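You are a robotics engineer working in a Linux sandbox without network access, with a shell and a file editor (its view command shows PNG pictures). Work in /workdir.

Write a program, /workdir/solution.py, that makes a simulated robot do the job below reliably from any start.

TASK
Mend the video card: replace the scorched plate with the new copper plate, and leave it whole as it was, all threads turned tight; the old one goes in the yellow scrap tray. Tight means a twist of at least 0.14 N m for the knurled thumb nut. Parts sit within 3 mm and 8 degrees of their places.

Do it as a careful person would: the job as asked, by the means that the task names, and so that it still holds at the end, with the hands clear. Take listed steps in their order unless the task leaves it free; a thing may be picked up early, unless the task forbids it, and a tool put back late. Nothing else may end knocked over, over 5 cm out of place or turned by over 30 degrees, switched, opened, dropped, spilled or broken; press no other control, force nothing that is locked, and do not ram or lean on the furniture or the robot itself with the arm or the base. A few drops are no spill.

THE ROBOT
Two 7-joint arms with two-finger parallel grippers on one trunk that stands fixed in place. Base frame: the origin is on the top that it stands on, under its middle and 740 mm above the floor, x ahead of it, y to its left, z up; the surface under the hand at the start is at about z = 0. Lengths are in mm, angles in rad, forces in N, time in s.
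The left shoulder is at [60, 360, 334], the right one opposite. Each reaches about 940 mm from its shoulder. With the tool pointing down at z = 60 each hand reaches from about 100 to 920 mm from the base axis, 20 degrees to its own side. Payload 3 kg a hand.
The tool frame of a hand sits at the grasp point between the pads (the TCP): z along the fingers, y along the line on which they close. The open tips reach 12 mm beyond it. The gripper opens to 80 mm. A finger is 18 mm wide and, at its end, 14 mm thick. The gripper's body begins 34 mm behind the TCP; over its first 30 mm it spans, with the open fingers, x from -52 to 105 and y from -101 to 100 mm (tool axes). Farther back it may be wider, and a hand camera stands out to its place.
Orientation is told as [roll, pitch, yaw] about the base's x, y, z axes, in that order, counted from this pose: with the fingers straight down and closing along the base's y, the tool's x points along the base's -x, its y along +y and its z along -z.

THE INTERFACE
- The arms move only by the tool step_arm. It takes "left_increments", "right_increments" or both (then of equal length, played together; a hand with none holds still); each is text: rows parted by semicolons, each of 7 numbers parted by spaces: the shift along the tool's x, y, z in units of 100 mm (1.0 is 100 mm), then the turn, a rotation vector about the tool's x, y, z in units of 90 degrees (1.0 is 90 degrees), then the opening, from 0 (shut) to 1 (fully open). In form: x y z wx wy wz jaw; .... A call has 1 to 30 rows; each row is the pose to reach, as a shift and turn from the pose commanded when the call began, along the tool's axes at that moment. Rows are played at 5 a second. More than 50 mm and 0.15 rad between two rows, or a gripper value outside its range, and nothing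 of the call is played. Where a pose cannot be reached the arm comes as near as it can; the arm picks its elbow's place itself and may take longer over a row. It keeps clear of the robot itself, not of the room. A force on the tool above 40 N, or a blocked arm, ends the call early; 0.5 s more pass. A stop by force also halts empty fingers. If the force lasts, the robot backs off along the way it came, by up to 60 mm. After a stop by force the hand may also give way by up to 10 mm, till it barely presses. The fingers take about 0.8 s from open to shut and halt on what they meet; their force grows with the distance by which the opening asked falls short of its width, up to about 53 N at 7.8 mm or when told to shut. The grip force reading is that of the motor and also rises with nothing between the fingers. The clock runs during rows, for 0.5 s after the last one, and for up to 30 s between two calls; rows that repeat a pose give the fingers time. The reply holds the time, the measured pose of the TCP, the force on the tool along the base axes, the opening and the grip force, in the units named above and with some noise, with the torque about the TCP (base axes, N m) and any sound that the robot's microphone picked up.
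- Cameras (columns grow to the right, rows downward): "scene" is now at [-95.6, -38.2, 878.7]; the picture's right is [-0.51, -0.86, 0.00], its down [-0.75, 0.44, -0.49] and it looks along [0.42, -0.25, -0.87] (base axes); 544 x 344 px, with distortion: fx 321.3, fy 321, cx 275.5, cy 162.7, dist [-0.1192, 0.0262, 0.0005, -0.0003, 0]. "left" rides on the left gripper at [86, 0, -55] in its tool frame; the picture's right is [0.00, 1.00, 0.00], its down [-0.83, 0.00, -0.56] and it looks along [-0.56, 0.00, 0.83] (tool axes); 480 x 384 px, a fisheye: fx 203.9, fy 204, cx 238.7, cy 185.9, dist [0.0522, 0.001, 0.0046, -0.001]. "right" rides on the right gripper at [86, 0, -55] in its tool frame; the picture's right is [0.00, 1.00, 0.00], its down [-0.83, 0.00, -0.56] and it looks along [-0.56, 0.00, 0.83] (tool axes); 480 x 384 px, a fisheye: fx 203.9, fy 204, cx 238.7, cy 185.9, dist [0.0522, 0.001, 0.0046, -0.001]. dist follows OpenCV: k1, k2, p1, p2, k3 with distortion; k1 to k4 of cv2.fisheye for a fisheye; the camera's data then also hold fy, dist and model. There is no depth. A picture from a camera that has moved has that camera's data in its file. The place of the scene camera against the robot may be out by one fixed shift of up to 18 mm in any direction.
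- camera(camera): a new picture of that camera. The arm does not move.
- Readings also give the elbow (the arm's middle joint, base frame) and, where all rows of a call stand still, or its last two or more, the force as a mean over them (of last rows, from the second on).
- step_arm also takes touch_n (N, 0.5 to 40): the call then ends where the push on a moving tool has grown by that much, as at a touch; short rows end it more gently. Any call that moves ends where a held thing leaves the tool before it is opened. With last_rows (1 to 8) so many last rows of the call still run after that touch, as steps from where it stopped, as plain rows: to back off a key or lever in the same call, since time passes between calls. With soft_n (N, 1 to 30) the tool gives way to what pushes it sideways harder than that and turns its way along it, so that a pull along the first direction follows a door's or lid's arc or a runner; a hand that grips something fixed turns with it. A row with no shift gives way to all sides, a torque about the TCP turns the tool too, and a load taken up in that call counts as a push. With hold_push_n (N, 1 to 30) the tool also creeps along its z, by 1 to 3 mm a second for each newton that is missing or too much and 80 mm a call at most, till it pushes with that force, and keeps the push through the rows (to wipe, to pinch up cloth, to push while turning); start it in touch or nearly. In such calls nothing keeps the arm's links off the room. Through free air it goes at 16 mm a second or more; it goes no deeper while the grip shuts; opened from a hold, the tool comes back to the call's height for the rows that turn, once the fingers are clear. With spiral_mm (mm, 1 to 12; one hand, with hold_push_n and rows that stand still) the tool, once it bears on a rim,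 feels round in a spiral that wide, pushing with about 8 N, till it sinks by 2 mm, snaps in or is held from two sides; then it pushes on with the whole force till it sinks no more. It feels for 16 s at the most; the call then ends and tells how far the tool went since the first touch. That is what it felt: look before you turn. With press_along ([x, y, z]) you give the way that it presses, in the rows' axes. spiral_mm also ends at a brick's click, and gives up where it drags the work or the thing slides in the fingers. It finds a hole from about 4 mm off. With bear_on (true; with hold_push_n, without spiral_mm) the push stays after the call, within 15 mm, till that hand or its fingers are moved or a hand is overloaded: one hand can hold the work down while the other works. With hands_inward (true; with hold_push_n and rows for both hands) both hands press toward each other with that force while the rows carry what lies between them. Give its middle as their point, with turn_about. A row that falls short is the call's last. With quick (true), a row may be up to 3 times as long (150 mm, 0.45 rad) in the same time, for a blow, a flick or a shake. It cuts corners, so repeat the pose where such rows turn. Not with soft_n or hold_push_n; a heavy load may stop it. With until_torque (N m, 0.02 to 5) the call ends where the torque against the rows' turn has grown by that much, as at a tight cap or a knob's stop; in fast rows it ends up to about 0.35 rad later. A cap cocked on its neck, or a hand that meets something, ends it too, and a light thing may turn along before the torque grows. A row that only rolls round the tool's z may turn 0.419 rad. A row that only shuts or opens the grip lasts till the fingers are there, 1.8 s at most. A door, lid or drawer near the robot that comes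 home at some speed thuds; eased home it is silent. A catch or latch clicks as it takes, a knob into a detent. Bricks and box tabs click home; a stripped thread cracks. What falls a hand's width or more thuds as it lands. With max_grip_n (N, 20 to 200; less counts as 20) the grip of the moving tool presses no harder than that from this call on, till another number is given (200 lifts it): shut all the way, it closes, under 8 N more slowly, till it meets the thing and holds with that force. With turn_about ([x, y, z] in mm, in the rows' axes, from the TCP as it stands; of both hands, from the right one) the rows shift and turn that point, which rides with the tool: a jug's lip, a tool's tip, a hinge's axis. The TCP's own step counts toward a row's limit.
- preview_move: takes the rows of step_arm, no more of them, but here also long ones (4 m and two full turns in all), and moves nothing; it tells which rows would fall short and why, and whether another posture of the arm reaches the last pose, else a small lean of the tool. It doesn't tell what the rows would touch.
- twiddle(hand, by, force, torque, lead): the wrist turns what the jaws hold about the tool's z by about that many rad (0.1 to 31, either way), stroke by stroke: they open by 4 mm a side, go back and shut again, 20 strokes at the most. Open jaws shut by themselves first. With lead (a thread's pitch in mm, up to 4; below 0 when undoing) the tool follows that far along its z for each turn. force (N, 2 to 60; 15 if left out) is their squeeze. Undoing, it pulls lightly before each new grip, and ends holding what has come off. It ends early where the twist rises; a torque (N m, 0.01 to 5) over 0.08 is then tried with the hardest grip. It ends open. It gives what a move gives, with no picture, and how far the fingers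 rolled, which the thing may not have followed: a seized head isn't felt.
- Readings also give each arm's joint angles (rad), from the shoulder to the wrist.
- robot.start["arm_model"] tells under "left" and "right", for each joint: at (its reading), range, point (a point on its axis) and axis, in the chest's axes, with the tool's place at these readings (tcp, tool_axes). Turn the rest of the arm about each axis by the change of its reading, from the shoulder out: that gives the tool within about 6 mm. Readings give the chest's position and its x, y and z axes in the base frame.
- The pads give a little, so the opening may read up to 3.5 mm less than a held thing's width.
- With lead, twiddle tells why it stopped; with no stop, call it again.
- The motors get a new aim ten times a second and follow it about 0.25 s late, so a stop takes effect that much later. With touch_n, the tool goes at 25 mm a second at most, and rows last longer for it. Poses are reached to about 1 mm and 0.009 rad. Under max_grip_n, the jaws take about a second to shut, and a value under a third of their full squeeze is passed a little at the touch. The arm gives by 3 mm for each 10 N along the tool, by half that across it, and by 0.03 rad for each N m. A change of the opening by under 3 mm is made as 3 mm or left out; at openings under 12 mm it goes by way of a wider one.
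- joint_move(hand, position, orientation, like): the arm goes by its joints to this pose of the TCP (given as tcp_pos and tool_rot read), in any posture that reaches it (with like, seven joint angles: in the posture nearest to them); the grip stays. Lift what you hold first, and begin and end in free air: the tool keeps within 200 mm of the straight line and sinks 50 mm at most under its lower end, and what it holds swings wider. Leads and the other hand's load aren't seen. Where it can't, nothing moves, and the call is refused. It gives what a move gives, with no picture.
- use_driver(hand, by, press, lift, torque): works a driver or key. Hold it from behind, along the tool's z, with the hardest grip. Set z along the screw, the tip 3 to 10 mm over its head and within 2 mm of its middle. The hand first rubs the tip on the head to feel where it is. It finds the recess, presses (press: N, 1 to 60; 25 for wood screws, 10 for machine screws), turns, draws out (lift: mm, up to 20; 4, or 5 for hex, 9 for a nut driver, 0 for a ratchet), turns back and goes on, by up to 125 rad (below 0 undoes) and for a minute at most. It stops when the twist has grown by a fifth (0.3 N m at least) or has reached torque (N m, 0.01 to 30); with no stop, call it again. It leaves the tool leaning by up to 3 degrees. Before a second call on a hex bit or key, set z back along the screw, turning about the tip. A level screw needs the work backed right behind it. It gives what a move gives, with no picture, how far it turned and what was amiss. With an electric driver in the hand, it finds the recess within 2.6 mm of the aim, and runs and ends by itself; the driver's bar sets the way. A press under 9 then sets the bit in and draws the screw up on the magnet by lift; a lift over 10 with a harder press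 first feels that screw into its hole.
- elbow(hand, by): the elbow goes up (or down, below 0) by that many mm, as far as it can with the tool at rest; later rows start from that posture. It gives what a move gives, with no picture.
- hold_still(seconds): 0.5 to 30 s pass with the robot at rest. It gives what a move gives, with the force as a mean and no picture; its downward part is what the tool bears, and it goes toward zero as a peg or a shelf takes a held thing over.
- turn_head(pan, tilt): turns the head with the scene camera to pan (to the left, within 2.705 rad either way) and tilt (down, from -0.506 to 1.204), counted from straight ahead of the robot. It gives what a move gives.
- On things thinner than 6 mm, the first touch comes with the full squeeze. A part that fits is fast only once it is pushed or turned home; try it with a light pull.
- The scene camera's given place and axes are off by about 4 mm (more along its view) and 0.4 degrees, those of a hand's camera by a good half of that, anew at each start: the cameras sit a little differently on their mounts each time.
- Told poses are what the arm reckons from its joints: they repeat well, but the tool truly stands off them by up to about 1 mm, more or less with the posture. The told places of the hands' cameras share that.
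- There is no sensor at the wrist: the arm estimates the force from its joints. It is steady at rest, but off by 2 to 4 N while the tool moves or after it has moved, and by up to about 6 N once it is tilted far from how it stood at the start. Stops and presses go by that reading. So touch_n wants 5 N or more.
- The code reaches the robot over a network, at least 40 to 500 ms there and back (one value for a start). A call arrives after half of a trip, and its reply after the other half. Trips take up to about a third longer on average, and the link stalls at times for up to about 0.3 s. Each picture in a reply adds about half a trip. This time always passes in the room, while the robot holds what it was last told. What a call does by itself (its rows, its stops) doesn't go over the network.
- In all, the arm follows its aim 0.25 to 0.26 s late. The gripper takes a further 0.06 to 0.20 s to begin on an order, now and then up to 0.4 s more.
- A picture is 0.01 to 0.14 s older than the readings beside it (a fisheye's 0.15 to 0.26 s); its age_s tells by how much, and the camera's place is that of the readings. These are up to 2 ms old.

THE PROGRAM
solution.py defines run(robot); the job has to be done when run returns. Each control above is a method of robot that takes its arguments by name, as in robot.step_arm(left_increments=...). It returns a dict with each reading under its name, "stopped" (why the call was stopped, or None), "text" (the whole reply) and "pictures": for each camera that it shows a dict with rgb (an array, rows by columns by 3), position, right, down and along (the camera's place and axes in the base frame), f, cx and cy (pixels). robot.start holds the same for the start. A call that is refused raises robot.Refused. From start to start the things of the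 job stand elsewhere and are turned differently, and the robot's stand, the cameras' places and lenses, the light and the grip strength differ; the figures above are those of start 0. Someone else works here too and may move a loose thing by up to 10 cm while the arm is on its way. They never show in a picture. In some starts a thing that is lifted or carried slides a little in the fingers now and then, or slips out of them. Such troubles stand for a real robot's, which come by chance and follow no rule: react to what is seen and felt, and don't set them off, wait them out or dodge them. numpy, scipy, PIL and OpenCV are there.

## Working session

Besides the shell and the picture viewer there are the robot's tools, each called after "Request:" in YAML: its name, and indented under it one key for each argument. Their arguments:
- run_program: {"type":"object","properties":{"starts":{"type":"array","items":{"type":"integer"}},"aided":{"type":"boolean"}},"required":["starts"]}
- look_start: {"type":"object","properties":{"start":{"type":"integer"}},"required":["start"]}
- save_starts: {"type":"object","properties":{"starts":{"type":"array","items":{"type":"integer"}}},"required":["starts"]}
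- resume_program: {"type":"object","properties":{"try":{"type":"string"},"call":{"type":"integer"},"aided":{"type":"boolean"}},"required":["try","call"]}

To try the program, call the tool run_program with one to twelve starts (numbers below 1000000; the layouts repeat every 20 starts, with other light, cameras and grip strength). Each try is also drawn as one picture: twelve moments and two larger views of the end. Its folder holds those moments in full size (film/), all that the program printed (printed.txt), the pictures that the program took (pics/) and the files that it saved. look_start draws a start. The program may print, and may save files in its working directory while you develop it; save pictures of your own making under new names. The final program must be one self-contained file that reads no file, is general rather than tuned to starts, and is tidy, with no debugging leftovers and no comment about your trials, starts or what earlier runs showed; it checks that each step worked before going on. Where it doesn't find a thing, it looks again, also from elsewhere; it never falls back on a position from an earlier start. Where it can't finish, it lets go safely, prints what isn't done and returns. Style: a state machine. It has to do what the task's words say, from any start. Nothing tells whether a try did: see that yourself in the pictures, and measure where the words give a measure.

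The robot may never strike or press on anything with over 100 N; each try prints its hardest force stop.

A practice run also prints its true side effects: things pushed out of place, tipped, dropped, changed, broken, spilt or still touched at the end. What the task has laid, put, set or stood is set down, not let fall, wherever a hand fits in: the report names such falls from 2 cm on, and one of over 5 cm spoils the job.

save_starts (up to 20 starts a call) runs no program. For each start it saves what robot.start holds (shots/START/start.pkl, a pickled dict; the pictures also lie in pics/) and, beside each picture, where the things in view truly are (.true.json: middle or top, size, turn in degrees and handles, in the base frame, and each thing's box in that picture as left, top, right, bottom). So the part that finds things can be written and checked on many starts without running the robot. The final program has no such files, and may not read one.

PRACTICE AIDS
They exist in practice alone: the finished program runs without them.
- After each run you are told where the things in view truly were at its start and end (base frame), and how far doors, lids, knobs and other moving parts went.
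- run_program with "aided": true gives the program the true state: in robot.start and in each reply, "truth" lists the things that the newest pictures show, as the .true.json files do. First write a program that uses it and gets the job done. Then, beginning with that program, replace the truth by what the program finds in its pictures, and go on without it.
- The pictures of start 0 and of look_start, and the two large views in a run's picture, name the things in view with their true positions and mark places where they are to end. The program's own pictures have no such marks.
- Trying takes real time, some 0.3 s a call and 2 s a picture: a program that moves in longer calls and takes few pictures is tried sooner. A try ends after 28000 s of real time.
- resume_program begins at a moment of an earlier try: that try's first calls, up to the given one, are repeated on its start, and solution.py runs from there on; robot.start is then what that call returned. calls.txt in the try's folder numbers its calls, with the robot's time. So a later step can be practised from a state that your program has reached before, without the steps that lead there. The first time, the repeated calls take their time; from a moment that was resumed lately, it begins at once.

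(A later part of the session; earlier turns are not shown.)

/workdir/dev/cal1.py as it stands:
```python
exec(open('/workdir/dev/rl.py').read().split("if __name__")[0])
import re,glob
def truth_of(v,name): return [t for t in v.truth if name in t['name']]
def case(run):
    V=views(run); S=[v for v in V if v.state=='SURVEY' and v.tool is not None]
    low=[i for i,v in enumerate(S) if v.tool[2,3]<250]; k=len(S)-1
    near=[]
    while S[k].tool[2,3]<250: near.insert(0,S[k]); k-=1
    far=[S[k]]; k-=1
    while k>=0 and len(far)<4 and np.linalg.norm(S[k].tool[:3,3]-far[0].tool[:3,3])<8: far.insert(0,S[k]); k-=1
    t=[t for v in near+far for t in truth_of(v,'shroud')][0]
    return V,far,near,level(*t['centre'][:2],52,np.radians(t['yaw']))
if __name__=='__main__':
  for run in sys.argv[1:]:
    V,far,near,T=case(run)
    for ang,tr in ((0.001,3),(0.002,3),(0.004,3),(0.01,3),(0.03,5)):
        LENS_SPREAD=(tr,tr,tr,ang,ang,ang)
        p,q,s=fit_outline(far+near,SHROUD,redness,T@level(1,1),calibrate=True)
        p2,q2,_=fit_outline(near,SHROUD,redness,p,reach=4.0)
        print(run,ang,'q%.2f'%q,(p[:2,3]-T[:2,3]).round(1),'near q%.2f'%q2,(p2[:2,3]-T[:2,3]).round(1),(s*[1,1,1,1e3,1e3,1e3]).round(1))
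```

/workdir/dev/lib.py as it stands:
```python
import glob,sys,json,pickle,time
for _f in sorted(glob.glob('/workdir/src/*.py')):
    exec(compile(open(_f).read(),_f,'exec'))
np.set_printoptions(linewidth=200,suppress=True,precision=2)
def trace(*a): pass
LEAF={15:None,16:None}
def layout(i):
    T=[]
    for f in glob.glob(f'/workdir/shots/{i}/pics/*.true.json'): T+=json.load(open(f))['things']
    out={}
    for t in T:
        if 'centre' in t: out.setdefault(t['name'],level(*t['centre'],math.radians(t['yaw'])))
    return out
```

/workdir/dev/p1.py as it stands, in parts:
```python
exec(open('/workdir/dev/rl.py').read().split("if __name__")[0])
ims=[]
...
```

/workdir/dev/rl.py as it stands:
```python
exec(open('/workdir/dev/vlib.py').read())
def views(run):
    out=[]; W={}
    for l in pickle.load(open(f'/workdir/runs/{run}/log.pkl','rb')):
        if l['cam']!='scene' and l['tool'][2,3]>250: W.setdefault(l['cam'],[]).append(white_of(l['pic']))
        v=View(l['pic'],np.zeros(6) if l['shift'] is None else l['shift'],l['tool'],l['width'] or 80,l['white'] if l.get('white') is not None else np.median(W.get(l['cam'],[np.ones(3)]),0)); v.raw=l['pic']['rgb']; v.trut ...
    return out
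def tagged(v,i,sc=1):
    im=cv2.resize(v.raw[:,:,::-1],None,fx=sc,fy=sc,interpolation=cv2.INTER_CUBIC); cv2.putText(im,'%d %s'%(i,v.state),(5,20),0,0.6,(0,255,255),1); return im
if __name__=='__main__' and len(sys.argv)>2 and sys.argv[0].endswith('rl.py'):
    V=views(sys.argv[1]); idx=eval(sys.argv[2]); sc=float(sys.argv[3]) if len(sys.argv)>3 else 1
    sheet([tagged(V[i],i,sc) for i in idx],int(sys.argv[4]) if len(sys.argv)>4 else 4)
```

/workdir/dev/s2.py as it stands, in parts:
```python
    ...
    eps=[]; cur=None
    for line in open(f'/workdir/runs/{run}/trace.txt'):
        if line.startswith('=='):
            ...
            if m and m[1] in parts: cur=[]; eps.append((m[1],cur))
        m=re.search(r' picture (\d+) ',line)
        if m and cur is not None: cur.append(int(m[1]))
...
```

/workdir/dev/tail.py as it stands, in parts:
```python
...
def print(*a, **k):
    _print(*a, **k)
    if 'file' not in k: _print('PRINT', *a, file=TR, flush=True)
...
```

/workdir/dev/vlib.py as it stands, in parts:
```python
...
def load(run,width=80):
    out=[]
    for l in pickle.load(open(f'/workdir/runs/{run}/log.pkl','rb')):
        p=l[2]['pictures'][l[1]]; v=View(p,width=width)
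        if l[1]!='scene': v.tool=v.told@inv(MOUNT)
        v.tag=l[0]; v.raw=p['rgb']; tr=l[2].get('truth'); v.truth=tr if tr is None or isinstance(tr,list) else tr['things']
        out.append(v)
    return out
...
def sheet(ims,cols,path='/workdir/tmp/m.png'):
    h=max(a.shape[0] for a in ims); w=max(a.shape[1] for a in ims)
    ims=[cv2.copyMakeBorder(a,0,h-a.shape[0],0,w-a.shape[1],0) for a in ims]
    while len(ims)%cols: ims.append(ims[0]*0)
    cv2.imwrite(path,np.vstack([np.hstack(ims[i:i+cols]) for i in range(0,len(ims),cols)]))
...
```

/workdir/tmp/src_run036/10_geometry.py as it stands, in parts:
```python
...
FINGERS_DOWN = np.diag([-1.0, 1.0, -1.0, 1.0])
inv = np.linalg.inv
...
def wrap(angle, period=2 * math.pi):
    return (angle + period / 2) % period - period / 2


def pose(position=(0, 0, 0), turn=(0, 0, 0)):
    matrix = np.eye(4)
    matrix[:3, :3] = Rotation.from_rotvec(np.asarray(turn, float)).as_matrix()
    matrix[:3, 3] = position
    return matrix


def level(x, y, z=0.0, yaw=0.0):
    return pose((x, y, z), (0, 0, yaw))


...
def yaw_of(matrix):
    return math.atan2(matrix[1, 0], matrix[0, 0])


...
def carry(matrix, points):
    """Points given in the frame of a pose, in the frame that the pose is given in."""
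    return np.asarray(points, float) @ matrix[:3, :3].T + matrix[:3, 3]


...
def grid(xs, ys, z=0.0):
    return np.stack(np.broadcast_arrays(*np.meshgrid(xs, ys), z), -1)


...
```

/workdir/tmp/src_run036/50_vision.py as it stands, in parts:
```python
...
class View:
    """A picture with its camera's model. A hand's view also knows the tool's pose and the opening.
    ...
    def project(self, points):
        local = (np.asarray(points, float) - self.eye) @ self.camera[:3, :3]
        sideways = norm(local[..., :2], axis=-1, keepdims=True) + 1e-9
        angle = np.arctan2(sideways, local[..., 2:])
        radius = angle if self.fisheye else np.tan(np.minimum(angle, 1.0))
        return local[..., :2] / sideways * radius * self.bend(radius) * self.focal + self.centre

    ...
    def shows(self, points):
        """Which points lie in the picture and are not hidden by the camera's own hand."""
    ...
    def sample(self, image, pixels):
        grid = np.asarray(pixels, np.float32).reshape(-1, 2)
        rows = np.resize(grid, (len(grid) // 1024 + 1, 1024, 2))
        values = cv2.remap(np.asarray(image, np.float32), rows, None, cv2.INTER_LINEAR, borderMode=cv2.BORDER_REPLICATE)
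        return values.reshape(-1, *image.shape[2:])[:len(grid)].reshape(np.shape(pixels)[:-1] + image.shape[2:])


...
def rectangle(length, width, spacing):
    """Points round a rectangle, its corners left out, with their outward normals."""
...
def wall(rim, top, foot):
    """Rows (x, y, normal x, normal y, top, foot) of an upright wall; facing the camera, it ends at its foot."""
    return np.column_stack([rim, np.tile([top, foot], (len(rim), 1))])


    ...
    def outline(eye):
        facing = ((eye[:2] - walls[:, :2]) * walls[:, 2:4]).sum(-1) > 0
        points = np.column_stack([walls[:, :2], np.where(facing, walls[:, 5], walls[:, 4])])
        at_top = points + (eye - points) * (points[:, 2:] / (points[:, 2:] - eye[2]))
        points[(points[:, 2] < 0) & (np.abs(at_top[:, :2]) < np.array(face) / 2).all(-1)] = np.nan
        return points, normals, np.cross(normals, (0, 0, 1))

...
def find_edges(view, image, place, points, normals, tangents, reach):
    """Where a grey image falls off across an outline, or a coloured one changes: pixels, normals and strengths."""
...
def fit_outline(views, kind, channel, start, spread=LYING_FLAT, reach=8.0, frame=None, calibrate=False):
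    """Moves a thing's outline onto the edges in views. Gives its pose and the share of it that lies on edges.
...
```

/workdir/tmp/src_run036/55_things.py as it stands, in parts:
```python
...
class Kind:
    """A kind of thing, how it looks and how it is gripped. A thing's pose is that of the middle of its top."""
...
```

View /workdir/tmp/m.png

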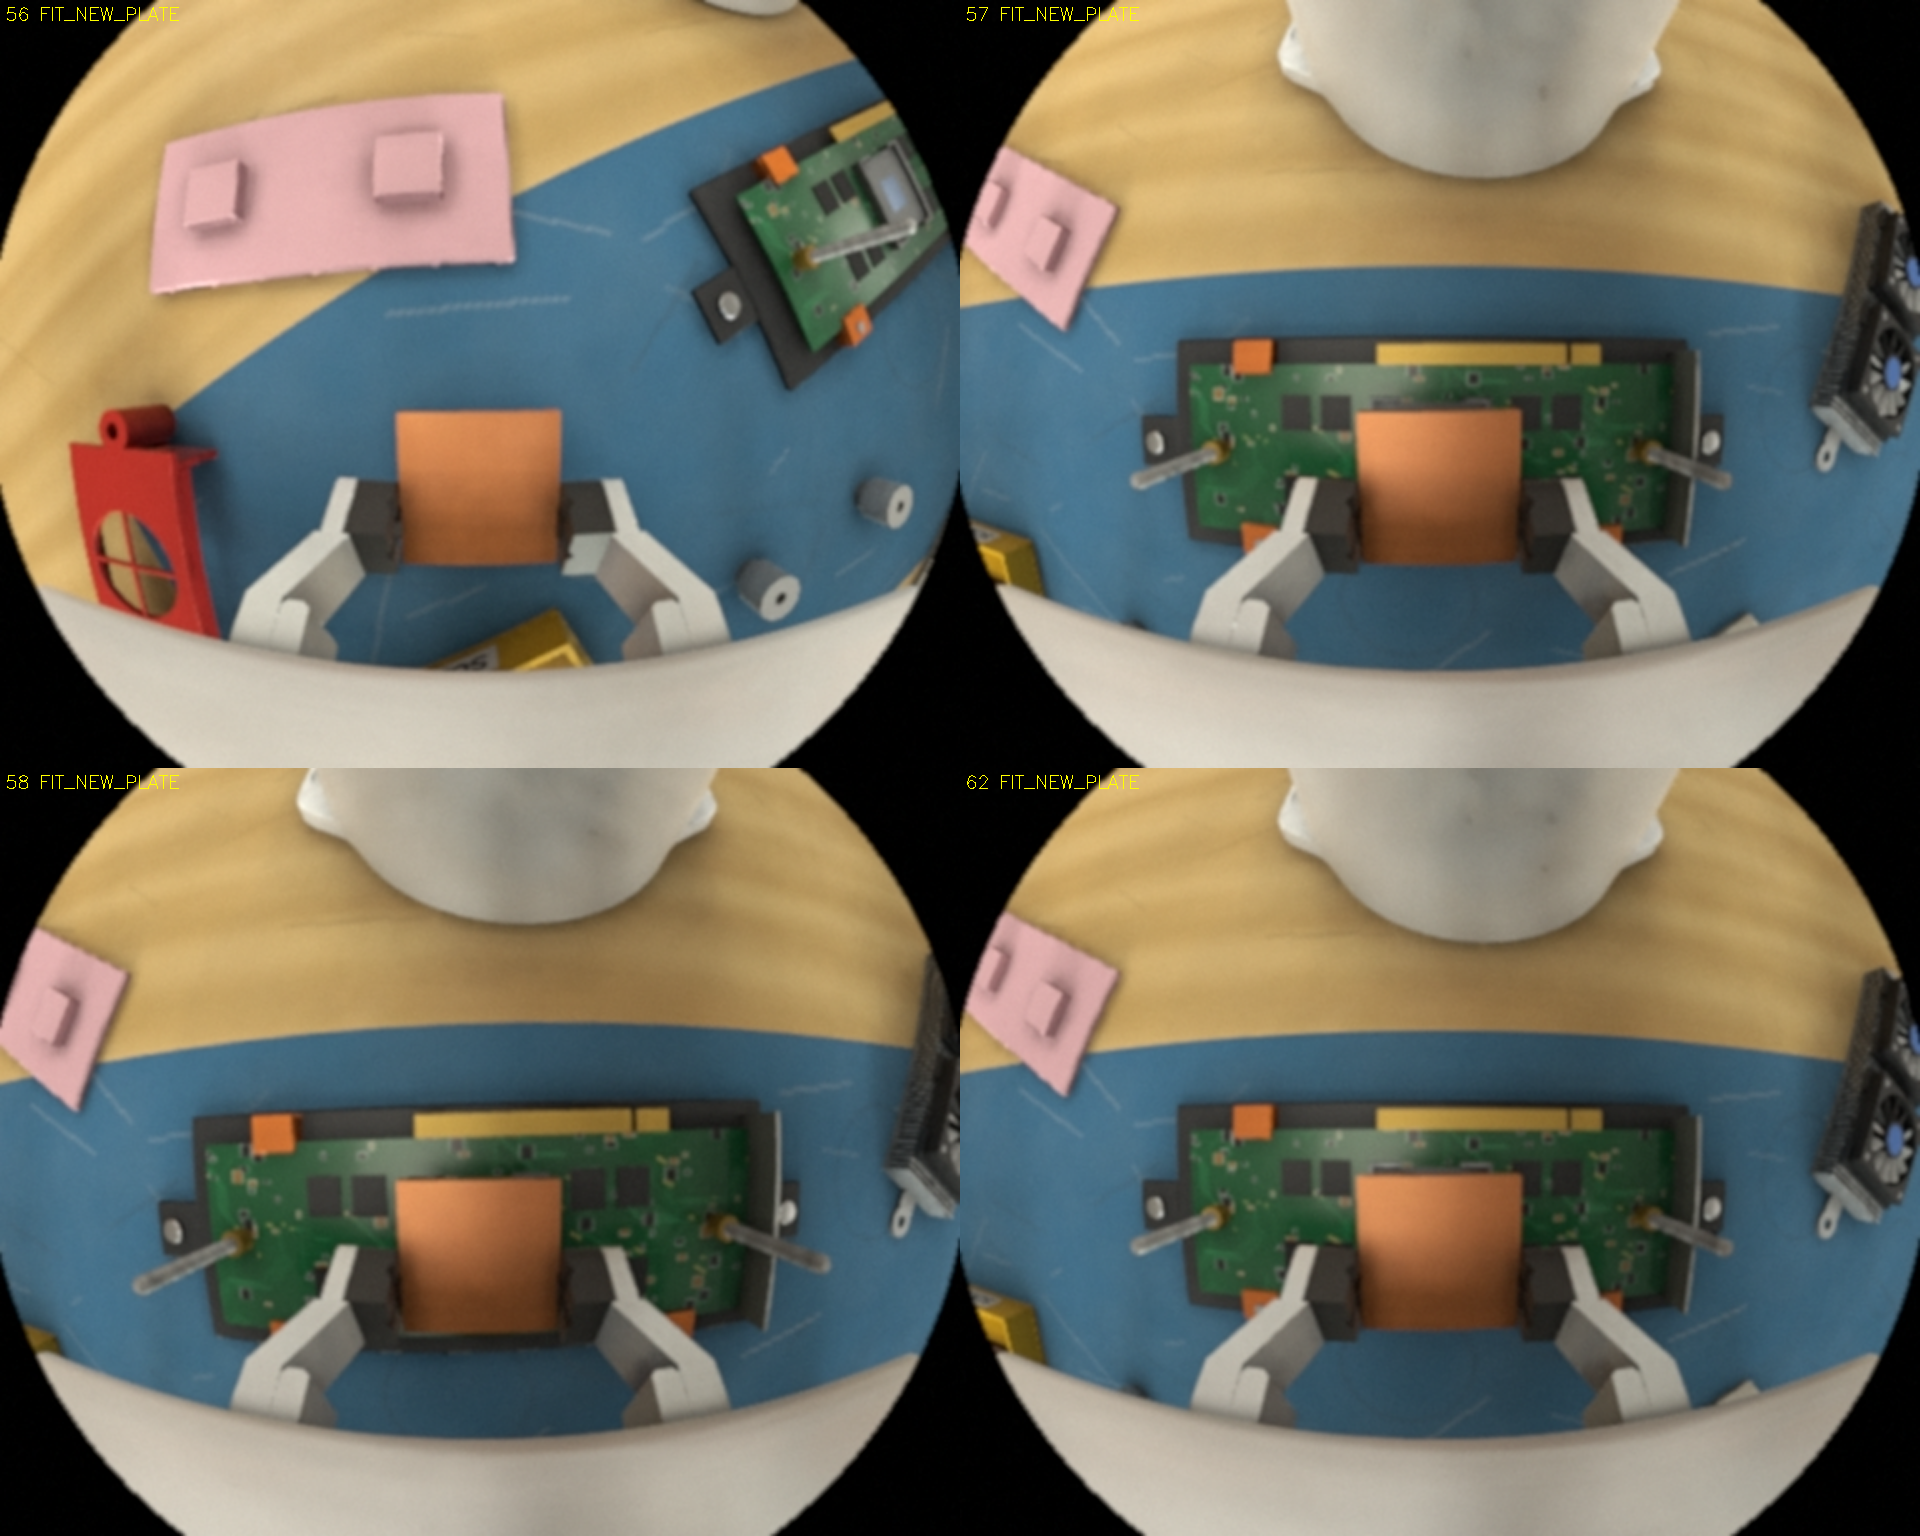

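```bash
cd /workdir && cat src/50_vision*
```

```text
# ----------------------------------------------------------------------------- seeing

HAND_CAMERA = np.array([86.0, 0.0, -55.0])


class View:
    """A picture with its camera's model. A hand's view also knows the tool's pose and the opening.

    Its value is the brightness as a multiple of the picture's usual one.
    """

    def __init__(self, picture, lens_shift=np.zeros(6), tool=None, width=80.0, white=np.ones(3)):
        self.told = level(*picture['position'])
        axes = np.array([picture['right'], picture['down'], picture['along']], float).T
        self.told[:3, :3] = Rotation.from_matrix(axes).as_matrix()
        self.focal = np.array([picture['f'], picture.get('fy', picture['f'])], float)
        self.centre = np.array([picture['cx'], picture['cy']], float)
        self.dist = np.array(picture['dist'], float)
        self.fisheye = picture['model'] == 'fisheye'
        self.tool, self.width = tool, width
        self.rgb = cv2.GaussianBlur(np.asarray(picture['rgb'] / white, np.float32), (0, 0), 0.7)
        self.hue, self.saturation, value = cv2.split(cv2.cvtColor(self.rgb, cv2.COLOR_RGB2HSV))
        self.value = value / np.median(value[value > 25])
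        self.correct(lens_shift)

    def correct(self, lens_shift):
        self.camera = self.told @ pose(lens_shift[:3], lens_shift[3:])
        self.eye = self.camera[:3, 3]

    def bend(self, radius):
        """The lens's factor on an angle from the axis (fisheye) or on its tangent."""
        terms = self.dist if self.fisheye else self.dist[[0, 1, 4]]
        return 1 + sum(k * radius ** (2 * i + 2) for i, k in enumerate(terms))

    def project(self, points):
        local = (np.asarray(points, float) - self.eye) @ self.camera[:3, :3]
        sideways = norm(local[..., :2], axis=-1, keepdims=True) + 1e-9
        angle = np.arctan2(sideways, local[..., 2:])
        radius = angle if self.fisheye else np.tan(np.minimum(angle, 1.0))
        return local[..., :2] / sideways * radius * self.bend(radius) * self.focal + self.centre

    def on_plane(self, pixels, z):
        flat = (np.asarray(pixels, float) - self.centre) / self.focal
        radius = bent = norm(flat, axis=-1, keepdims=True) + 1e-9
        for _ in range(10):
            radius = bent / self.bend(radius)
        angle = radius if self.fisheye else np.arctan(radius)
        ray = np.concatenate([flat / bent * np.sin(angle), np.cos(angle)], -1) @ self.camera[:3, :3].T
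        return self.eye + ray * (self.eye[2] - z) / np.maximum(-ray[..., 2:], 0.02)

    def shows(self, points):
        """Which points lie in the picture and are not hidden by the camera's own hand."""
        pixels = self.project(points)
        shown = ((pixels > 3) & (pixels < np.array(self.rgb.shape[1::-1]) - 4)).all(-1)
        if self.tool is None:
            return shown
        shown &= norm(pixels - self.centre, axis=-1) < 228
        ray = carry(inv(self.tool), points) - HAND_CAMERA
        shown &= ray[..., 2] > -0.37 * ray[..., 0]
        for x in (11, 0, -11):
            share = (x - HAND_CAMERA[0]) / np.minimum(ray[..., 0], -1e-6)
            y, z = np.abs(share * ray[..., 1]) - self.width / 2, HAND_CAMERA[2] + share * ray[..., 2]
            shown &= ~((share < 1.05) & (z < 15) & (y > -3) & (y < 26 - 0.6 * z))
        return shown

    def sample(self, image, pixels):
        grid = np.asarray(pixels, np.float32).reshape(-1, 2)
        rows = np.resize(grid, (len(grid) // 1024 + 1, 1024, 2))
        values = cv2.remap(np.asarray(image, np.float32), rows, None, cv2.INTER_LINEAR, borderMode=cv2.BORDER_REPLICATE)
        return values.reshape(-1, *image.shape[2:])[:len(grid)].reshape(np.shape(pixels)[:-1] + image.shape[2:])


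def white_of(picture):
    """A hand camera's colour cast, from the white body of the hand at the bottom of its picture."""
    body = np.median(picture['rgb'][-40:-10, 150:330].reshape(-1, 3), 0) + 1.0
    return body / body.mean()


def colour_at(views, colour, points):
    """For each view and point: 1 where it has the colour, 0 where not, nan where it isn't shown."""
    return np.array([np.where(view.shows(points), view.sample(colour(view), view.project(points)), np.nan)
                     for view in views])


def mean_of(values, axis=None, least=1):
    """The mean of what is known, and 0 where too little is."""
    known = np.isfinite(values).sum(axis)
    return np.where(known >= least, np.nansum(values, axis) / np.maximum(known, 1), 0.0)


def hue_within(view, middle, spread):
    return np.abs(wrap(view.hue - middle, 360)) < spread


def red(view):
    return hue_within(view, 2, 12) & (view.saturation > 0.36) & (view.value > 0.3)


def copper(view):
    return hue_within(view, 23, 8) & (view.saturation > 0.46) & (view.value > 0.55)


def brown(view):
    return hue_within(view, 22, 18) & (view.saturation > 0.15) & (view.value < 0.95)


def yellow(view):
    return hue_within(view, 42, 9) & (view.saturation > 0.6) & (view.value > 0.3)


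def blue(view):
    return hue_within(view, 204, 20) & (view.saturation > 0.28) & (view.value > 0.2)


def deep_blue(view):
    return hue_within(view, 219, 14) & (view.saturation > 0.36) & (view.value > 0.3)


def wood(view):
    return hue_within(view, 39, 9) & (np.abs(view.saturation - 0.44) < 0.16) & (view.value > 0.6)


def pink(view):
    return hue_within(view, 337, 27) & (np.abs(view.saturation - 0.2) < 0.1) & (view.value > 0.6)


def bare(view):
    return blue(view) | wood(view)


def pale(view):
    return (view.saturation < 0.22) & (view.value > 0.6)


def paper(view):
    return (view.saturation < 0.27) * np.clip(view.value / 0.7, 0, 1) ** 2


def redness(view):
    return view.rgb[..., 0] - view.rgb[..., 1]


def warmth(view):
    return view.rgb[..., 0] - view.rgb[..., 2]


def yellowness(view):
    return (view.rgb[..., 0] + view.rgb[..., 1]) / 2 - 2 * view.rgb[..., 2]


def whiteness(view):
    return view.rgb.min(-1)


def darkness(view):
    return -view.rgb.max(-1)


def any_colour(view):
    return view.rgb


def rectangle(length, width, spacing):
    """Points round a rectangle, its corners left out, with their outward normals."""
    rim = []
    for normal, reach, span in (((1, 0), length, width), ((-1, 0), length, width),
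                                ((0, 1), width, length), ((0, -1), width, length)):
        for along in np.linspace(-span / 2, span / 2, round(span / spacing) + 2)[1:-1]:
            rim.append((normal[0] * reach / 2 + normal[1] * along, normal[1] * reach / 2 + normal[0] * along, *normal))
    return np.array(rim)


def circle(x, radius, count, outward=1):
    angles = (np.arange(count) + 0.5) * 2 * math.pi / count
    cos, sin = np.cos(angles), np.sin(angles)
    return np.stack([x + radius * cos, radius * sin, outward * cos, outward * sin], -1)


def wall(rim, top, foot):
    """Rows (x, y, normal x, normal y, top, foot) of an upright wall; facing the camera, it ends at its foot."""
    return np.column_stack([rim, np.tile([top, foot], (len(rim), 1))])


def walls_outline(walls, face):
    """The outline of a thing made of upright walls under a top of some size.

    An outline is a function of where the eye is. It gives points (nan if hidden), outward normals and tangents.
    """
    normals = np.column_stack([walls[:, 2:4], np.zeros(len(walls))])

    def outline(eye):
        facing = ((eye[:2] - walls[:, :2]) * walls[:, 2:4]).sum(-1) > 0
        points = np.column_stack([walls[:, :2], np.where(facing, walls[:, 5], walls[:, 4])])
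        at_top = points + (eye - points) * (points[:, 2:] / (points[:, 2:] - eye[2]))
        points[(points[:, 2] < 0) & (np.abs(at_top[:, :2]) < np.array(face) / 2).all(-1)] = np.nan
        return points, normals, np.cross(normals, (0, 0, 1))

    return outline


def outline_seen(kind, place, view):
    """The points, normals and tangents of what a view shows of a thing's outline; None if that is too little."""
    points, normals, tangents = kind.outline(carry(inv(place), view.eye))
    shown = view.shows(carry(place, np.nan_to_num(points))) & ~np.isnan(points[:, 2])
    return (points[shown], normals[shown], tangents[shown]) if shown.mean() >= 0.2 else None


def find_edges(view, image, place, points, normals, tangents, reach):
    """Where a grey image falls off across an outline, or a coloured one changes: pixels, normals and strengths."""
    pixels = view.project(carry(place, points))
    along = view.project(carry(place, points + 0.1 * tangents)) - pixels
    across = along[:, ::-1] * (1, -1) / (norm(along, axis=-1, keepdims=True) + 1e-9)
    outward = view.project(carry(place, points + 0.1 * normals)) - pixels
    across *= np.where((across * outward).sum(-1, keepdims=True) < 0, -1, 1)
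    width = np.clip(reach * view.focal[0] / norm(carry(place, points) - view.eye, axis=-1), 2, 30)[:, None]
    steps = np.arange(-math.ceil(width.max()) - 1.5, math.ceil(width.max()) + 2, 0.5)
    line = pixels[:, None] + steps[:, None] * across[:, None]
    profile = sum(view.sample(image, line + side * across[:, None, ::-1] * (1, -1)) for side in (-1, 0, 1)) / 3
    fall, steps = profile[:, :-4] - profile[:, 4:], steps[2:-2]
    if fall.ndim == 3:
        fall = norm(fall, axis=-1) / 2
    best = np.clip((fall * np.exp(-(steps / width) ** 2 / 2) * (np.abs(steps) <= width)).argmax(1), 1, len(steps) - 2)
    before, peak, after = (fall[np.arange(len(best)), best + i] for i in (-1, 0, 1))
    offset = steps[best] + 0.5 * np.clip((after - before) / np.maximum(4 * peak - 2 * before - 2 * after, 1e-3), -1, 1)
    return pixels + offset[:, None] * across, across, peak


LYING_FLAT = (30, 30, 1e-3, 1e-5, 1e-5, 0.5)
LEVEL_ANYWHERE = (30, 30, 30, 1e-5, 1e-5, 0.5)
ANY_POSE = (30, 30, 30, 0.3, 0.3, 0.5)
LENS_SPREAD = (3, 3, 3, 0.001, 0.001, 0.001)


def fit_outline(views, kind, channel, start, spread=LYING_FLAT, reach=8.0, frame=None, calibrate=False):
    """Moves a thing's outline onto the edges in views. Gives its pose and the share of it that lies on edges.

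    The spread tells how freely it shifts and turns, in its own frame or in the given one.
    With calibrate, the views' camera is corrected as well, and the correction is given third.
    """
    images = [channel(view) for view in views]
    spread = np.array(tuple(spread) + (LENS_SPREAD if calibrate else ()), float)
    change, frame = np.zeros(len(spread)), start if frame is None else frame

    def placed(values):
        for view in views if calibrate else ():
            view.correct(values[6:])
        return frame @ pose(values[:3], values[3:6]) @ inv(frame) @ start

    def misses(values):
        trial = placed(values)
        return np.concatenate([((view.project(carry(trial, points)) - pixels) * across).sum(-1)
                               for view, points, pixels, across, _ in found])

    for window in (reach, reach, reach / 2, reach / 4, 1.0, 0.7):
        place, found = placed(change), []
        for view, image in zip(views, images):
            seen = outline_seen(kind, place, view)
            if seen is not None:
                found.append((view, seen[0], *find_edges(view, image, place, *seen, window)))
        if not found:
            return place, 0.0, change[6:]
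        strength = np.concatenate([item[4] for item in found])
        trust = np.clip(strength / max(12.0, 0.6 * np.median(strength)), 0, 1) ** 2
        miss = misses(change)
        slope = np.stack([misses(change + 1e-4 * unit) - miss for unit in np.eye(len(change))], -1) / 1e-4 * spread
        step = np.zeros(len(change))
        for scale in np.geomspace(max(0.6, window), 0.6, 6):
            weight = trust / (1 + ((miss + slope @ step) / scale) ** 2) ** 2 / scale ** 2
            weighted = slope.T * weight
            step = -np.linalg.solve(weighted @ slope + np.eye(len(step)), weighted @ miss + change / spread)
        change = change + step * spread
    scales = [view.focal[0] / norm(carry(place, points) - view.eye, axis=-1) for view, points, *_ in found]
    on_edges = (np.abs(misses(change)) < np.maximum(1.0, 0.35 * np.concatenate(scales))) & (trust > 0.2)
    return placed(change), float(on_edges.mean()), change[6:]
```

```bash
cd /workdir && cat dev/vlib.py; cat dev/cal2.py | head -40; grep -n "insert True" -B3 runs/040_start122/trace.txt | cut -c1-200 | head -40
```

```text
exec(open('/workdir/dev/lib.py').read())
def mount():
    s=pickle.load(open('/workdir/shots/0/start.pkl','rb'))
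    t=pose(s['right_tcp_pos'],Rotation.from_euler('xyz',s['right_tool_rot']).as_rotvec())@FINGERS_DOWN
    return inv(t)@View(s['pictures']['right']).told
MOUNT=mount()
def load(run,width=80):
    out=[]
    for l in pickle.load(open(f'/workdir/runs/{run}/log.pkl','rb')):
        p=l[2]['pictures'][l[1]]; v=View(p,width=width)
        if l[1]!='scene': v.tool=v.told@inv(MOUNT)
        v.tag=l[0]; v.raw=p['rgb']; tr=l[2].get('truth'); v.truth=tr if tr is None or isinstance(tr,list) else tr['things']
        out.append(v)
    return out
def draw(v,kind,place,sc=2,col=(0,255,0),im=None):
    if im is None: im=cv2.resize(v.raw[:,:,::-1],None,fx=sc,fy=sc,interpolation=cv2.INTER_CUBIC)
    pts=outline_seen(kind,place,v)[0]
    for p in v.project(carry(place,pts)): cv2.circle(im,tuple(np.round(((p+0.5)*sc-0.5)*8).astype(int)),8,col,-1,cv2.LINE_AA,3)
    return im
def sheet(ims,cols,path='/workdir/tmp/m.png'):
    h=max(a.shape[0] for a in ims); w=max(a.shape[1] for a in ims)
    ims=[cv2.copyMakeBorder(a,0,h-a.shape[0],0,w-a.shape[1],0) for a in ims]
    while len(ims)%cols: ims.append(ims[0]*0)
    cv2.imwrite(path,np.vstack([np.hstack(ims[i:i+cols]) for i in range(0,len(ims),cols)]))
def rep(m): return np.r_[m[:3,3],np.degrees(turn_of(m))].round(2)
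exec(open('/workdir/dev/cal1.py').read().split("if __name__=='__main__':\n  for")[0])
for run in sys.argv[1:]:
    V,far,near,T=case(run)
    LENS_SPREAD=(3,3,3,.002,.002,.002)
    p,q,s=fit_outline(far+near,SHROUD,redness,T@level(1,1),calibrate=True)
    o=[run[4:]]
    for nm,g in (('far',far),('near',near)):
        p2,q2,_=fit_outline(g,SHROUD,redness,p,reach=4.0); o+=[nm,(p2[:2,3]-T[:2,3]).round(1)]
    p2,q2,s2=fit_outline(near,SHROUD,redness,p,(30,30,1e-3,.05,.05,.5),reach=4.0,calibrate=True)
    up=p2[:3,2]; tcp=near[0].tool[:3,3]
    R=pose(turn=np.cross(up,(0,0,1))); fixed=(level(*tcp)@R@level(*-tcp)@p2)
    print(*o,'| tilt free q%.2f'%q2,(p2[:2,3]-T[:2,3]).round(1),'up',(up[:2]*1e3).round(1),'levelled',(fixed[:2,3]-T[:2,3]).round(1),'lens',(s*[1,1,1,1e3,1e3,1e3]).round(1)[:3],(s2*[1,1,1,1e3,1e3,1e3]).round(1))
317-   #272 t616 r rows3  [258.1, -281.7, 39.3] [-0.007, 0.621, -0.016] F [0.2, 2.1, 0.8] Mz 0.05 w 38.9 [-1.34 -0.81  1.92  2.77  1.08  1.24 -0.54]  
318-   #273 t618 r rows3  [258.7, -281.3, 39.6] [0.003, 0.625, 0.0] F [1.0, 1.2, -0.1] Mz 0.22 w 38.9 [-1.35 -0.81  1.92  2.77  1.08  1.24 -0.55]  
319-   #274 t620 r rows7 {'touch_n': 5.0} [259.3, -280.5, 32.9] [0.002, 0.626, -0.002] F [0.6, 1.4, 1.9] Mz 0.18 w 38.9 [-1.37 -0.81  1.96  2.76  1.09  1.23 -0.56]  stopped in row 6 (right hand): the 
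320:  insert True over 0.66 [0.63 0.84 0.66 0.09 0.29 0.09]
--
392-   #327 t728 r rows3  [247.0, -245.0, 87.7] [-0.001, 0.293, 1.566] F [2.7, -1.6, -0.7] Mz -0.2 w 57.6 [-0.25 -1.48  1.79  3.03  1.49  1.42 -1.66]  
393-   #328 t730 r rows8 {'touch_n': 5.0} [247.5, -245.7, 84.5] [-0.001, 0.293, 1.566] F [1.7, -0.6, -0.7] Mz -0.14 w 57.6 [-0.27 -1.41  1.79  3.03  1.47  1.35 -1.66]  stopped in row 4 (right hand): t
394-   #329 t739 r rows3 {'hold_push_n': 5.0, 'spiral_mm': 3} [245.9, -245.0, 38.4] [-0.002, 0.3, 1.573] F [2.8, -0.3, -1.3] Mz -0.16 w 57.6 [-0.35 -1.36  1.99  2.98  1.64  1.25 -1.67]  the right tool
395:  insert True over 0.28 [-0.12 -0.67  0.28  0.11 -0.29  0.43]
--
424-   #351 t772 r rows3  [247.0, -229.1, 101.4] [-0.003, 0.253, 1.566] F [2.0, 0.2, 0.7] Mz -0.06 w 57.5 [-0.25 -1.28  1.66  3.03  1.36  1.25 -1.62]  
425-   #352 t774 r rows8 {'touch_n': 5.0} [247.0, -229.2, 97.9] [-0.003, 0.252, 1.566] F [1.6, -1.6, 1.1] Mz -0.23 w 57.5 [-0.26 -1.29  1.68  3.03  1.38  1.25 -1.63]  stopped in row 5 (right hand): th
426-   #353 t782 r rows3 {'hold_push_n': 5.0, 'spiral_mm': 3} [245.6, -229.0, 54.9] [0.002, 0.265, 1.573] F [1.4, -0.5, 1.4] Mz -0.1 w 57.5 [-0.36 -1.24  1.88  2.98  1.54  1.16 -1.66]  the right tool 
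427:  insert True over 0.42 [-0.24 -0.97  0.42 -0.11 -0.57  0.37]
--
918-   #444 t970 r rows3  [253.9, -191.4, 86.9] [0.004, -0.95, -2.632] F [1.7, 1.8, 1.5] Mz -0.07 w 17.9 [-0.72  0.93  1.2   2.48 -0.59  1.49 -2.42]  
919-   #445 t971 r rows8 {'touch_n': 5.0} [254.1, -191.5, 82.0] [0.002, -0.95, -2.63] F [2.2, 1.1, 0.9] Mz -0.01 w 17.9 [-0.7   0.93  1.18  2.48 -0.6   1.49 -2.42]  stopped in row 5 (right hand): the 
920-   #446 t977 r rows3 {'hold_push_n': 5.0, 'spiral_mm': 3} [251.9, -190.0, 72.5] [0.0, -0.951, -2.628] F [2.1, -0.4, 1.3] Mz -0.08 w 17.9 [-0.68  0.95  1.15  2.47 -0.62  1.47 -2.41]  the right tool
921:  insert True over -1.66 [-1.66 -2.17 -1.13 -0.3  -0.01  0.  ]
--
1334-   #554 t1227 r rows3  [245.8, -367.3, 86.5] [0.002, -0.122, -2.625] F [2.1, 0.3, 1.0] Mz -0.07 w 20.1 [-0.32  0.14  0.46  2.78  2.82 -0.36 -0.07]  
1335-   #555 t1229 r rows8 {'touch_n': 5.0} [245.7, -367.2, 83.0] [0.002, -0.122, -2.625] F [1.2, -1.3, 1.7] Mz 0.11 w 20.1 [-0.3   0.16  0.45  2.79  2.8  -0.35 -0.04]  stopped in row 4 (right hand): 
1336-   #556 t1234 r rows3 {'hold_push_n': 5.0, 'spiral_mm': 3} [244.6, -366.6, 73.8] [-0.002, -0.122, -2.623] F [2.7, 0.9, 1.7] Mz 0.03 w 20.1 [-0.26  0.19  0.43  2.79  2.75 -0.32  0.02]  the right t
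1337:  insert True over -0.40 [-1.67 -0.13 -0.4  -0.04  0.16 -0.03]
```

```bash
cd /workdir && cat > dev/ins.py <<'EOF'
exec(open('/workdir/dev/rl.py').read().split("if __name__")[0])
import re, glob, os
def tool_of(line):
    m=re.findall(r'\[([-0-9., ]+)\]',line); p,r=[np.array(eval('['+x+']')) for x in m[:2]]
    return pose(p,Rotation.from_euler('xyz',r).as_rotvec())@FINGERS_DOWN
def unrep(s):
    v=np.array(s.replace('[',' ').replace(']',' ').split(),float); return pose(v[:3],np.radians(v[3:]))
def cases(run):
    L=open(f'/workdir/runs/{run}/trace.txt').read().split('\n'); out=[]
    for i,l in enumerate(L):
        if l.startswith('=='): part=' '.join(l.split()[2:-2])
        m=re.search(r'picture (\d+)',l)
        if m: pic=int(m.group(1))
        if l.startswith('  fit'): kind=l.split()[1]
        if l.startswith('  slide'): held=unrep(l[l.index('['):]); spic=pic; skind=kind
        if l.startswith('  insert True'):
            tool=tool_of(L[i-1]); off=unrep(l[l.index('['):])
            out.append(dict(run=run,part=part,kind=skind,pic=spic,held=held,tool=tool,target=tool@held@inv(off),spiral=any('spiral' in x for x in L[i-7:i])))
    return out
if __name__=='__main__' and sys.argv[0].endswith('ins.py'):
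    data=[]
    for d in sorted(glob.glob('/workdir/runs/03[3-9]_*')+glob.glob('/workdir/runs/04*')):
        run=os.path.basename(d)
        if not os.path.exists(d+'/log.pkl') or not os.path.exists(d+'/trace.txt'): continue
        try: C=cases(run)
        except Exception as e: print(run,e); continue
        if not C: continue
        LOG=pickle.load(open(d+'/log.pkl','rb'))
        for c in C: c['log']=LOG[c['pic']]; c['first']=LOG[1]['truth']+LOG[2]['truth']; data.append(c)
    pickle.dump(data,open('/workdir/tmp/ins.pkl','wb')); print(len(data)); 
    for t in data[-1]['first']: print(t)
EOF
cat dev/lib.py; python3 dev/ins.py | cut -c1-200
```

```text
import glob,sys,json,pickle,time
for _f in sorted(glob.glob('/workdir/src/*.py')):
    exec(compile(open(_f).read(),_f,'exec'))
np.set_printoptions(linewidth=200,suppress=True,precision=2)
def trace(*a): pass
LEAF={15:None,16:None}
def layout(i):
    T=[]
    for f in glob.glob(f'/workdir/shots/{i}/pics/*.true.json'): T+=json.load(open(f))['things']
    out={}
    for t in T:
        if 'centre' in t: out.setdefault(t['name'],level(*t['centre'],math.radians(t['yaw'])))
    return out
273
{'name': 'copper plate', 'centre': [117.0, -570.0, 16.0], 'size': [40.0, 40.0, 6.0], 'yaw': -70.0, 'tilt': 0, 'foot_top_z': [13.0, 19.0]}
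{'name': 'wide heat sink', 'centre': [245.0, -380.0, 30.0], 'size': [188.0, 58.0, 20.0], 'yaw': -90.0, 'tilt': 0, 'foot_top_z': [20.0, 40.0]}
{'name': 'card fan', 'centre': [245.0, -347.0, 42.0], 'size': [52.0, 52.0, 12.0], 'yaw': -90.0, 'tilt': 0, 'foot_top_z': [36.0, 48.0]}
{'name': 'card fan', 'centre': [245.0, -413.0, 42.0], 'size': [52.0, 52.0, 12.0], 'yaw': -90.0, 'tilt': 0, 'foot_top_z': [36.0, 48.0]}
{'name': 'fan shroud', 'centre': [245.0, -380.0, 37.0], 'size': [188.0, 58.0, 29.0], 'yaw': -90.0, 'tilt': 0, 'foot_top_z': [23.0, 52.0]}
{'name': 'knurled thumb nut', 'centre': [245.0, -294.0, 64.0], 'size': [20.0, 20.0, 24.0], 'yaw': -90.0, 'tilt': 0, 'foot_top_z': [52.0, 76.0]}
{'name': 'knurled thumb nut', 'centre': [245.0, -466.0, 64.0], 'size': [20.0, 20.0, 24.0], 'yaw': -90.0, 'tilt': 0, 'foot_top_z': [52.0, 76.0]}
{'name': 'video card leaflet', 'centre': [476.0, -349.0, 133.0], 'size': [420.0, 193.0, 265.0], 'yaw': -101.0, 'tilt': 0, 'foot_top_z': [0.0, 265.0]}
{'name': 'plate holder', 'centre': [130.0, -607.0, 7.0], 'size': [150.0, 70.0, 13.0], 'yaw': -70.0, 'tilt': 0, 'foot_top_z': [0.0, 13.0]}
{'name': 'copper plate', 'centre': [117.0, -570.0, 16.0], 'size': [40.0, 40.0, 6.0], 'yaw': -70.0, 'tilt': 0, 'foot_top_z': [13.0, 19.0]}
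{'name': 'wide heat sink', 'centre': [245.0, -380.0, 30.0], 'size': [188.0, 58.0, 20.0], 'yaw': -90.0, 'tilt': 0, 'foot_top_z': [20.0, 40.0]}
{'name': 'card fan', 'centre': [245.0, -347.0, 42.0], 'size': [52.0, 52.0, 12.0], 'yaw': -90.0, 'tilt': 0, 'foot_top_z': [36.0, 48.0]}
{'name': 'card fan', 'centre': [245.0, -413.0, 42.0], 'size': [52.0, 52.0, 12.0], 'yaw': -90.0, 'tilt': 0, 'foot_top_z': [36.0, 48.0]}
{'name': 'fan shroud', 'centre': [245.0, -380.0, 37.0], 'size': [188.0, 58.0, 29.0], 'yaw': -90.0, 'tilt': 0, 'foot_top_z': [23.0, 52.0]}
{'name': 'knurled thumb nut', 'centre': [245.0, -294.0, 64.0], 'size': [20.0, 20.0, 24.0], 'yaw': -90.0, 'tilt': 0, 'foot_top_z': [52.0, 76.0]}
{'name': 'knurled thumb nut', 'centre': [245.0, -466.0, 64.0], 'size': [20.0, 20.0, 24.0], 'yaw': -90.0, 'tilt': 0, 'foot_top_z': [52.0, 76.0]}
{'name': 'video card leaflet', 'centre': [476.0, -349.0, 133.0], 'size': [420.0, 193.0, 265.0], 'yaw': -101.0, 'tilt': 0, 'foot_top_z': [0.0, 265.0]}
{'name': 'plate holder', 'centre': [130.0, -607.0, 7.0], 'size': [150.0, 70.0, 13.0], 'yaw': -70.0, 'tilt': 0, 'foot_top_z': [0.0, 13.0]}
```

```bash
cd /workdir && cat > dev/ins2.py <<'EOF'
exec(open('/workdir/dev/rl.py').read().split("if __name__")[0])
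D=pickle.load(open('/workdir/tmp/ins.pkl','rb'))
def view_of(c):
    l=c['log']; v=View(l['pic'],l['shift'],l['tool'],l['width'],l['white']); v.raw=l['pic']['rgb']; return v
def card_of(c):
    "believed card pose"
    t=[t for t in c['first'] if t['name']=='fan shroud']
    if not t: return None
    T=level(*t[0]['centre'][:2],0,math.radians(t[0]['yaw'])); tg=c['target']
    yaw=yaw_of(T)
    if 'nut' not in c['part']: yaw+=wrap(yaw_of(tg)-yaw,math.pi/2); return level(*tg[:2,3],0,yaw),T
    return None,T
if sys.argv[0].endswith('ins2.py'):
    ims=[]
    P=[c for c in D if c['part']=='copper plate' and card_of(c)]
    for c in P[-48::4]:
        v=view_of(c); card=card_of(c)[0]
        g=carry(card,grid(np.arange(-140,140,0.45),np.arange(60,-60,-0.45),12))
        im=v.sample(v.raw.astype(np.float32),v.project(g)).astype(np.uint8)
        if im.shape[0]>im.shape[1]: im=im.transpose(1,0,2)
        ims.append(np.ascontiguousarray(im[:,:,::-1]))
    sheet(ims,3); print(len(P))
EOF
python3 dev/ins2.py
```

```text
58
```

View /workdir/tmp/m.png

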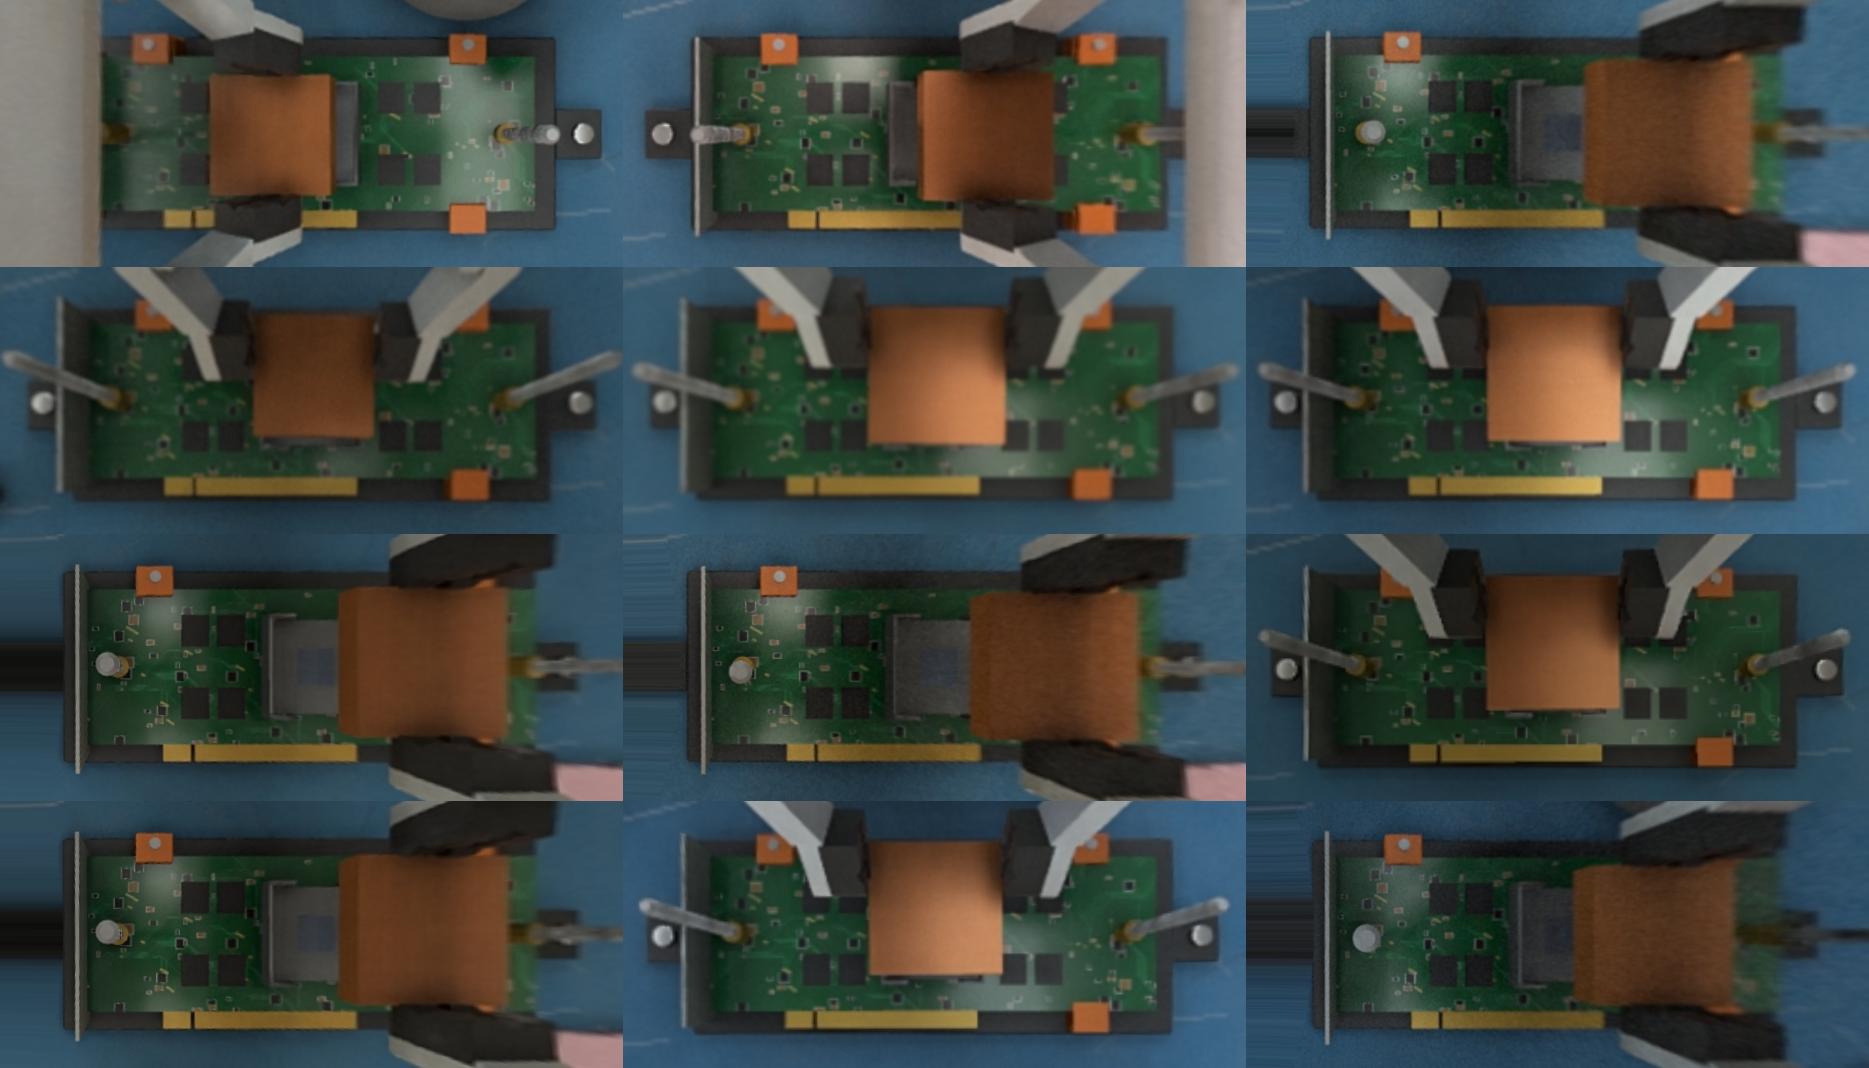

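```bash
cd /workdir && cat > dev/ins3.py <<'EOF'
exec(open('/workdir/dev/ins2.py').read().split("if sys.argv")[0])
R={'base':[0,0,226,92,5,0],'conn':[-22.5,-38.7,87,7.5,11.8,10],'cl1':[70,38,16,13,16,16],'cl2':[70,-38,16,13,16,16],'cl3':[-70,38,16,13,16,16]}
for x in (-52,-36,36,52):
    for y in (-16,16): R[f'c{x},{y}']=[x,y,12,14,13,13]
def kind_of(R):
    W=[];ids=[]
    for k,(x,y,l,w,t,f) in R.items():
        r=rectangle(l,w,6 if k=='base' else 4)+(x,y,0,0)
        if k=='base': r=r[~((np.abs(r[:,1])<13)&(r[:,2]!=0))&(r[:,2]>=0)]
        W.append(wall(r,t,f)); ids+=[(k,int(a),int(b)) for a,b in r[:,2:4]]
    W=np.vstack(W); return Kind((226,92,12),2*math.pi,(0,0),blue,W,(any_colour,)),W,ids
P=[c for c in D if c['part']=='copper plate' and card_of(c)]
V=[view_of(c) for c in P]
for it in range(3):
    K,W,ids=kind_of(R); res={}
    for c,v in zip(P,V):
        card=card_of(c)[0]
        p,q,_=fit_outline([v],K,any_colour,card,(3,3,2,.004,.004,.01),3.5)
        pts,n,t=K.outline(carry(inv(p),v.eye)); ok=v.shows(carry(p,np.nan_to_num(pts)))&~np.isnan(pts[:,2])
        px,ac,st=find_edges(v,v.rgb,p,pts[ok],n[ok],t[ok],1.2)
        p0=v.project(carry(p,pts[ok])); sc=((v.project(carry(p,pts[ok]+n[ok]))-p0)*ac).sum(-1)
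        d=((px-p0)*ac).sum(-1)/sc
        for i,dd,s,k in zip(np.flatnonzero(ok),d,st,sc):
            if s>8 and k>0.9: res.setdefault(ids[i],[]).append(dd)
    for k,r in R.items():
        e={s:np.median(res.get((k,*s),[0])) for s in ((1,0),(-1,0),(0,1),(0,-1))}
        if k=='base': r[2]+=2*e[1,0]; r[3]+=e[0,1]+e[0,-1]; print('base',e)
        else:
            r[0]+=(e[1,0]-e[-1,0])/2; r[2]+=e[1,0]+e[-1,0]; r[1]+=(e[0,1]-e[0,-1])/2; r[3]+=e[0,1]+e[0,-1]
    for k,r in R.items(): print(k,np.round(r,1))
EOF
OMP_NUM_THREADS=1 python3 dev/ins3.py | tail -16
```

```text
c52,-16 [ 52.2 -16.   12.3  14.   13.   13. ]
c52,16 [52.  16.  12.3 14.1 13.  13. ]
base {(1, 0): np.float64(0.003597422985182612), (-1, 0): np.float64(0.0), (0, 1): np.float64(-0.014170799536753828), (0, -1): np.float64(0.00748337372124706)}
base [  0.    0.  226.   92.1   5.    0. ]
conn [-22.8 -38.5  86.8   7.8  11.8  10. ]
cl1 [69.9 36.9 15.9 13.3 16.  16. ]
cl2 [ 69.7 -37.4  16.   12.9  16.   16. ]
cl3 [-70.1  37.1  15.8  12.7  16.   16. ]
c-52,-16 [-51.9 -16.1  12.1  14.   13.   13. ]
c-52,16 [-51.9  15.6  12.2  14.9  13.   13. ]
c-36,-16 [-36.1 -16.1  12.   14.   13.   13. ]
c-36,16 [-36.1  16.1  12.2  14.   13.   13. ]
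c36,-16 [ 36.3 -16.   12.1  13.9  13.   13. ]
c36,16 [36.4 15.9 12.  14.4 13.  13. ]
c52,-16 [ 52.2 -16.   12.3  14.   13.   13. ]
c52,16 [52.  16.  12.3 14.1 13.  13. ]
```

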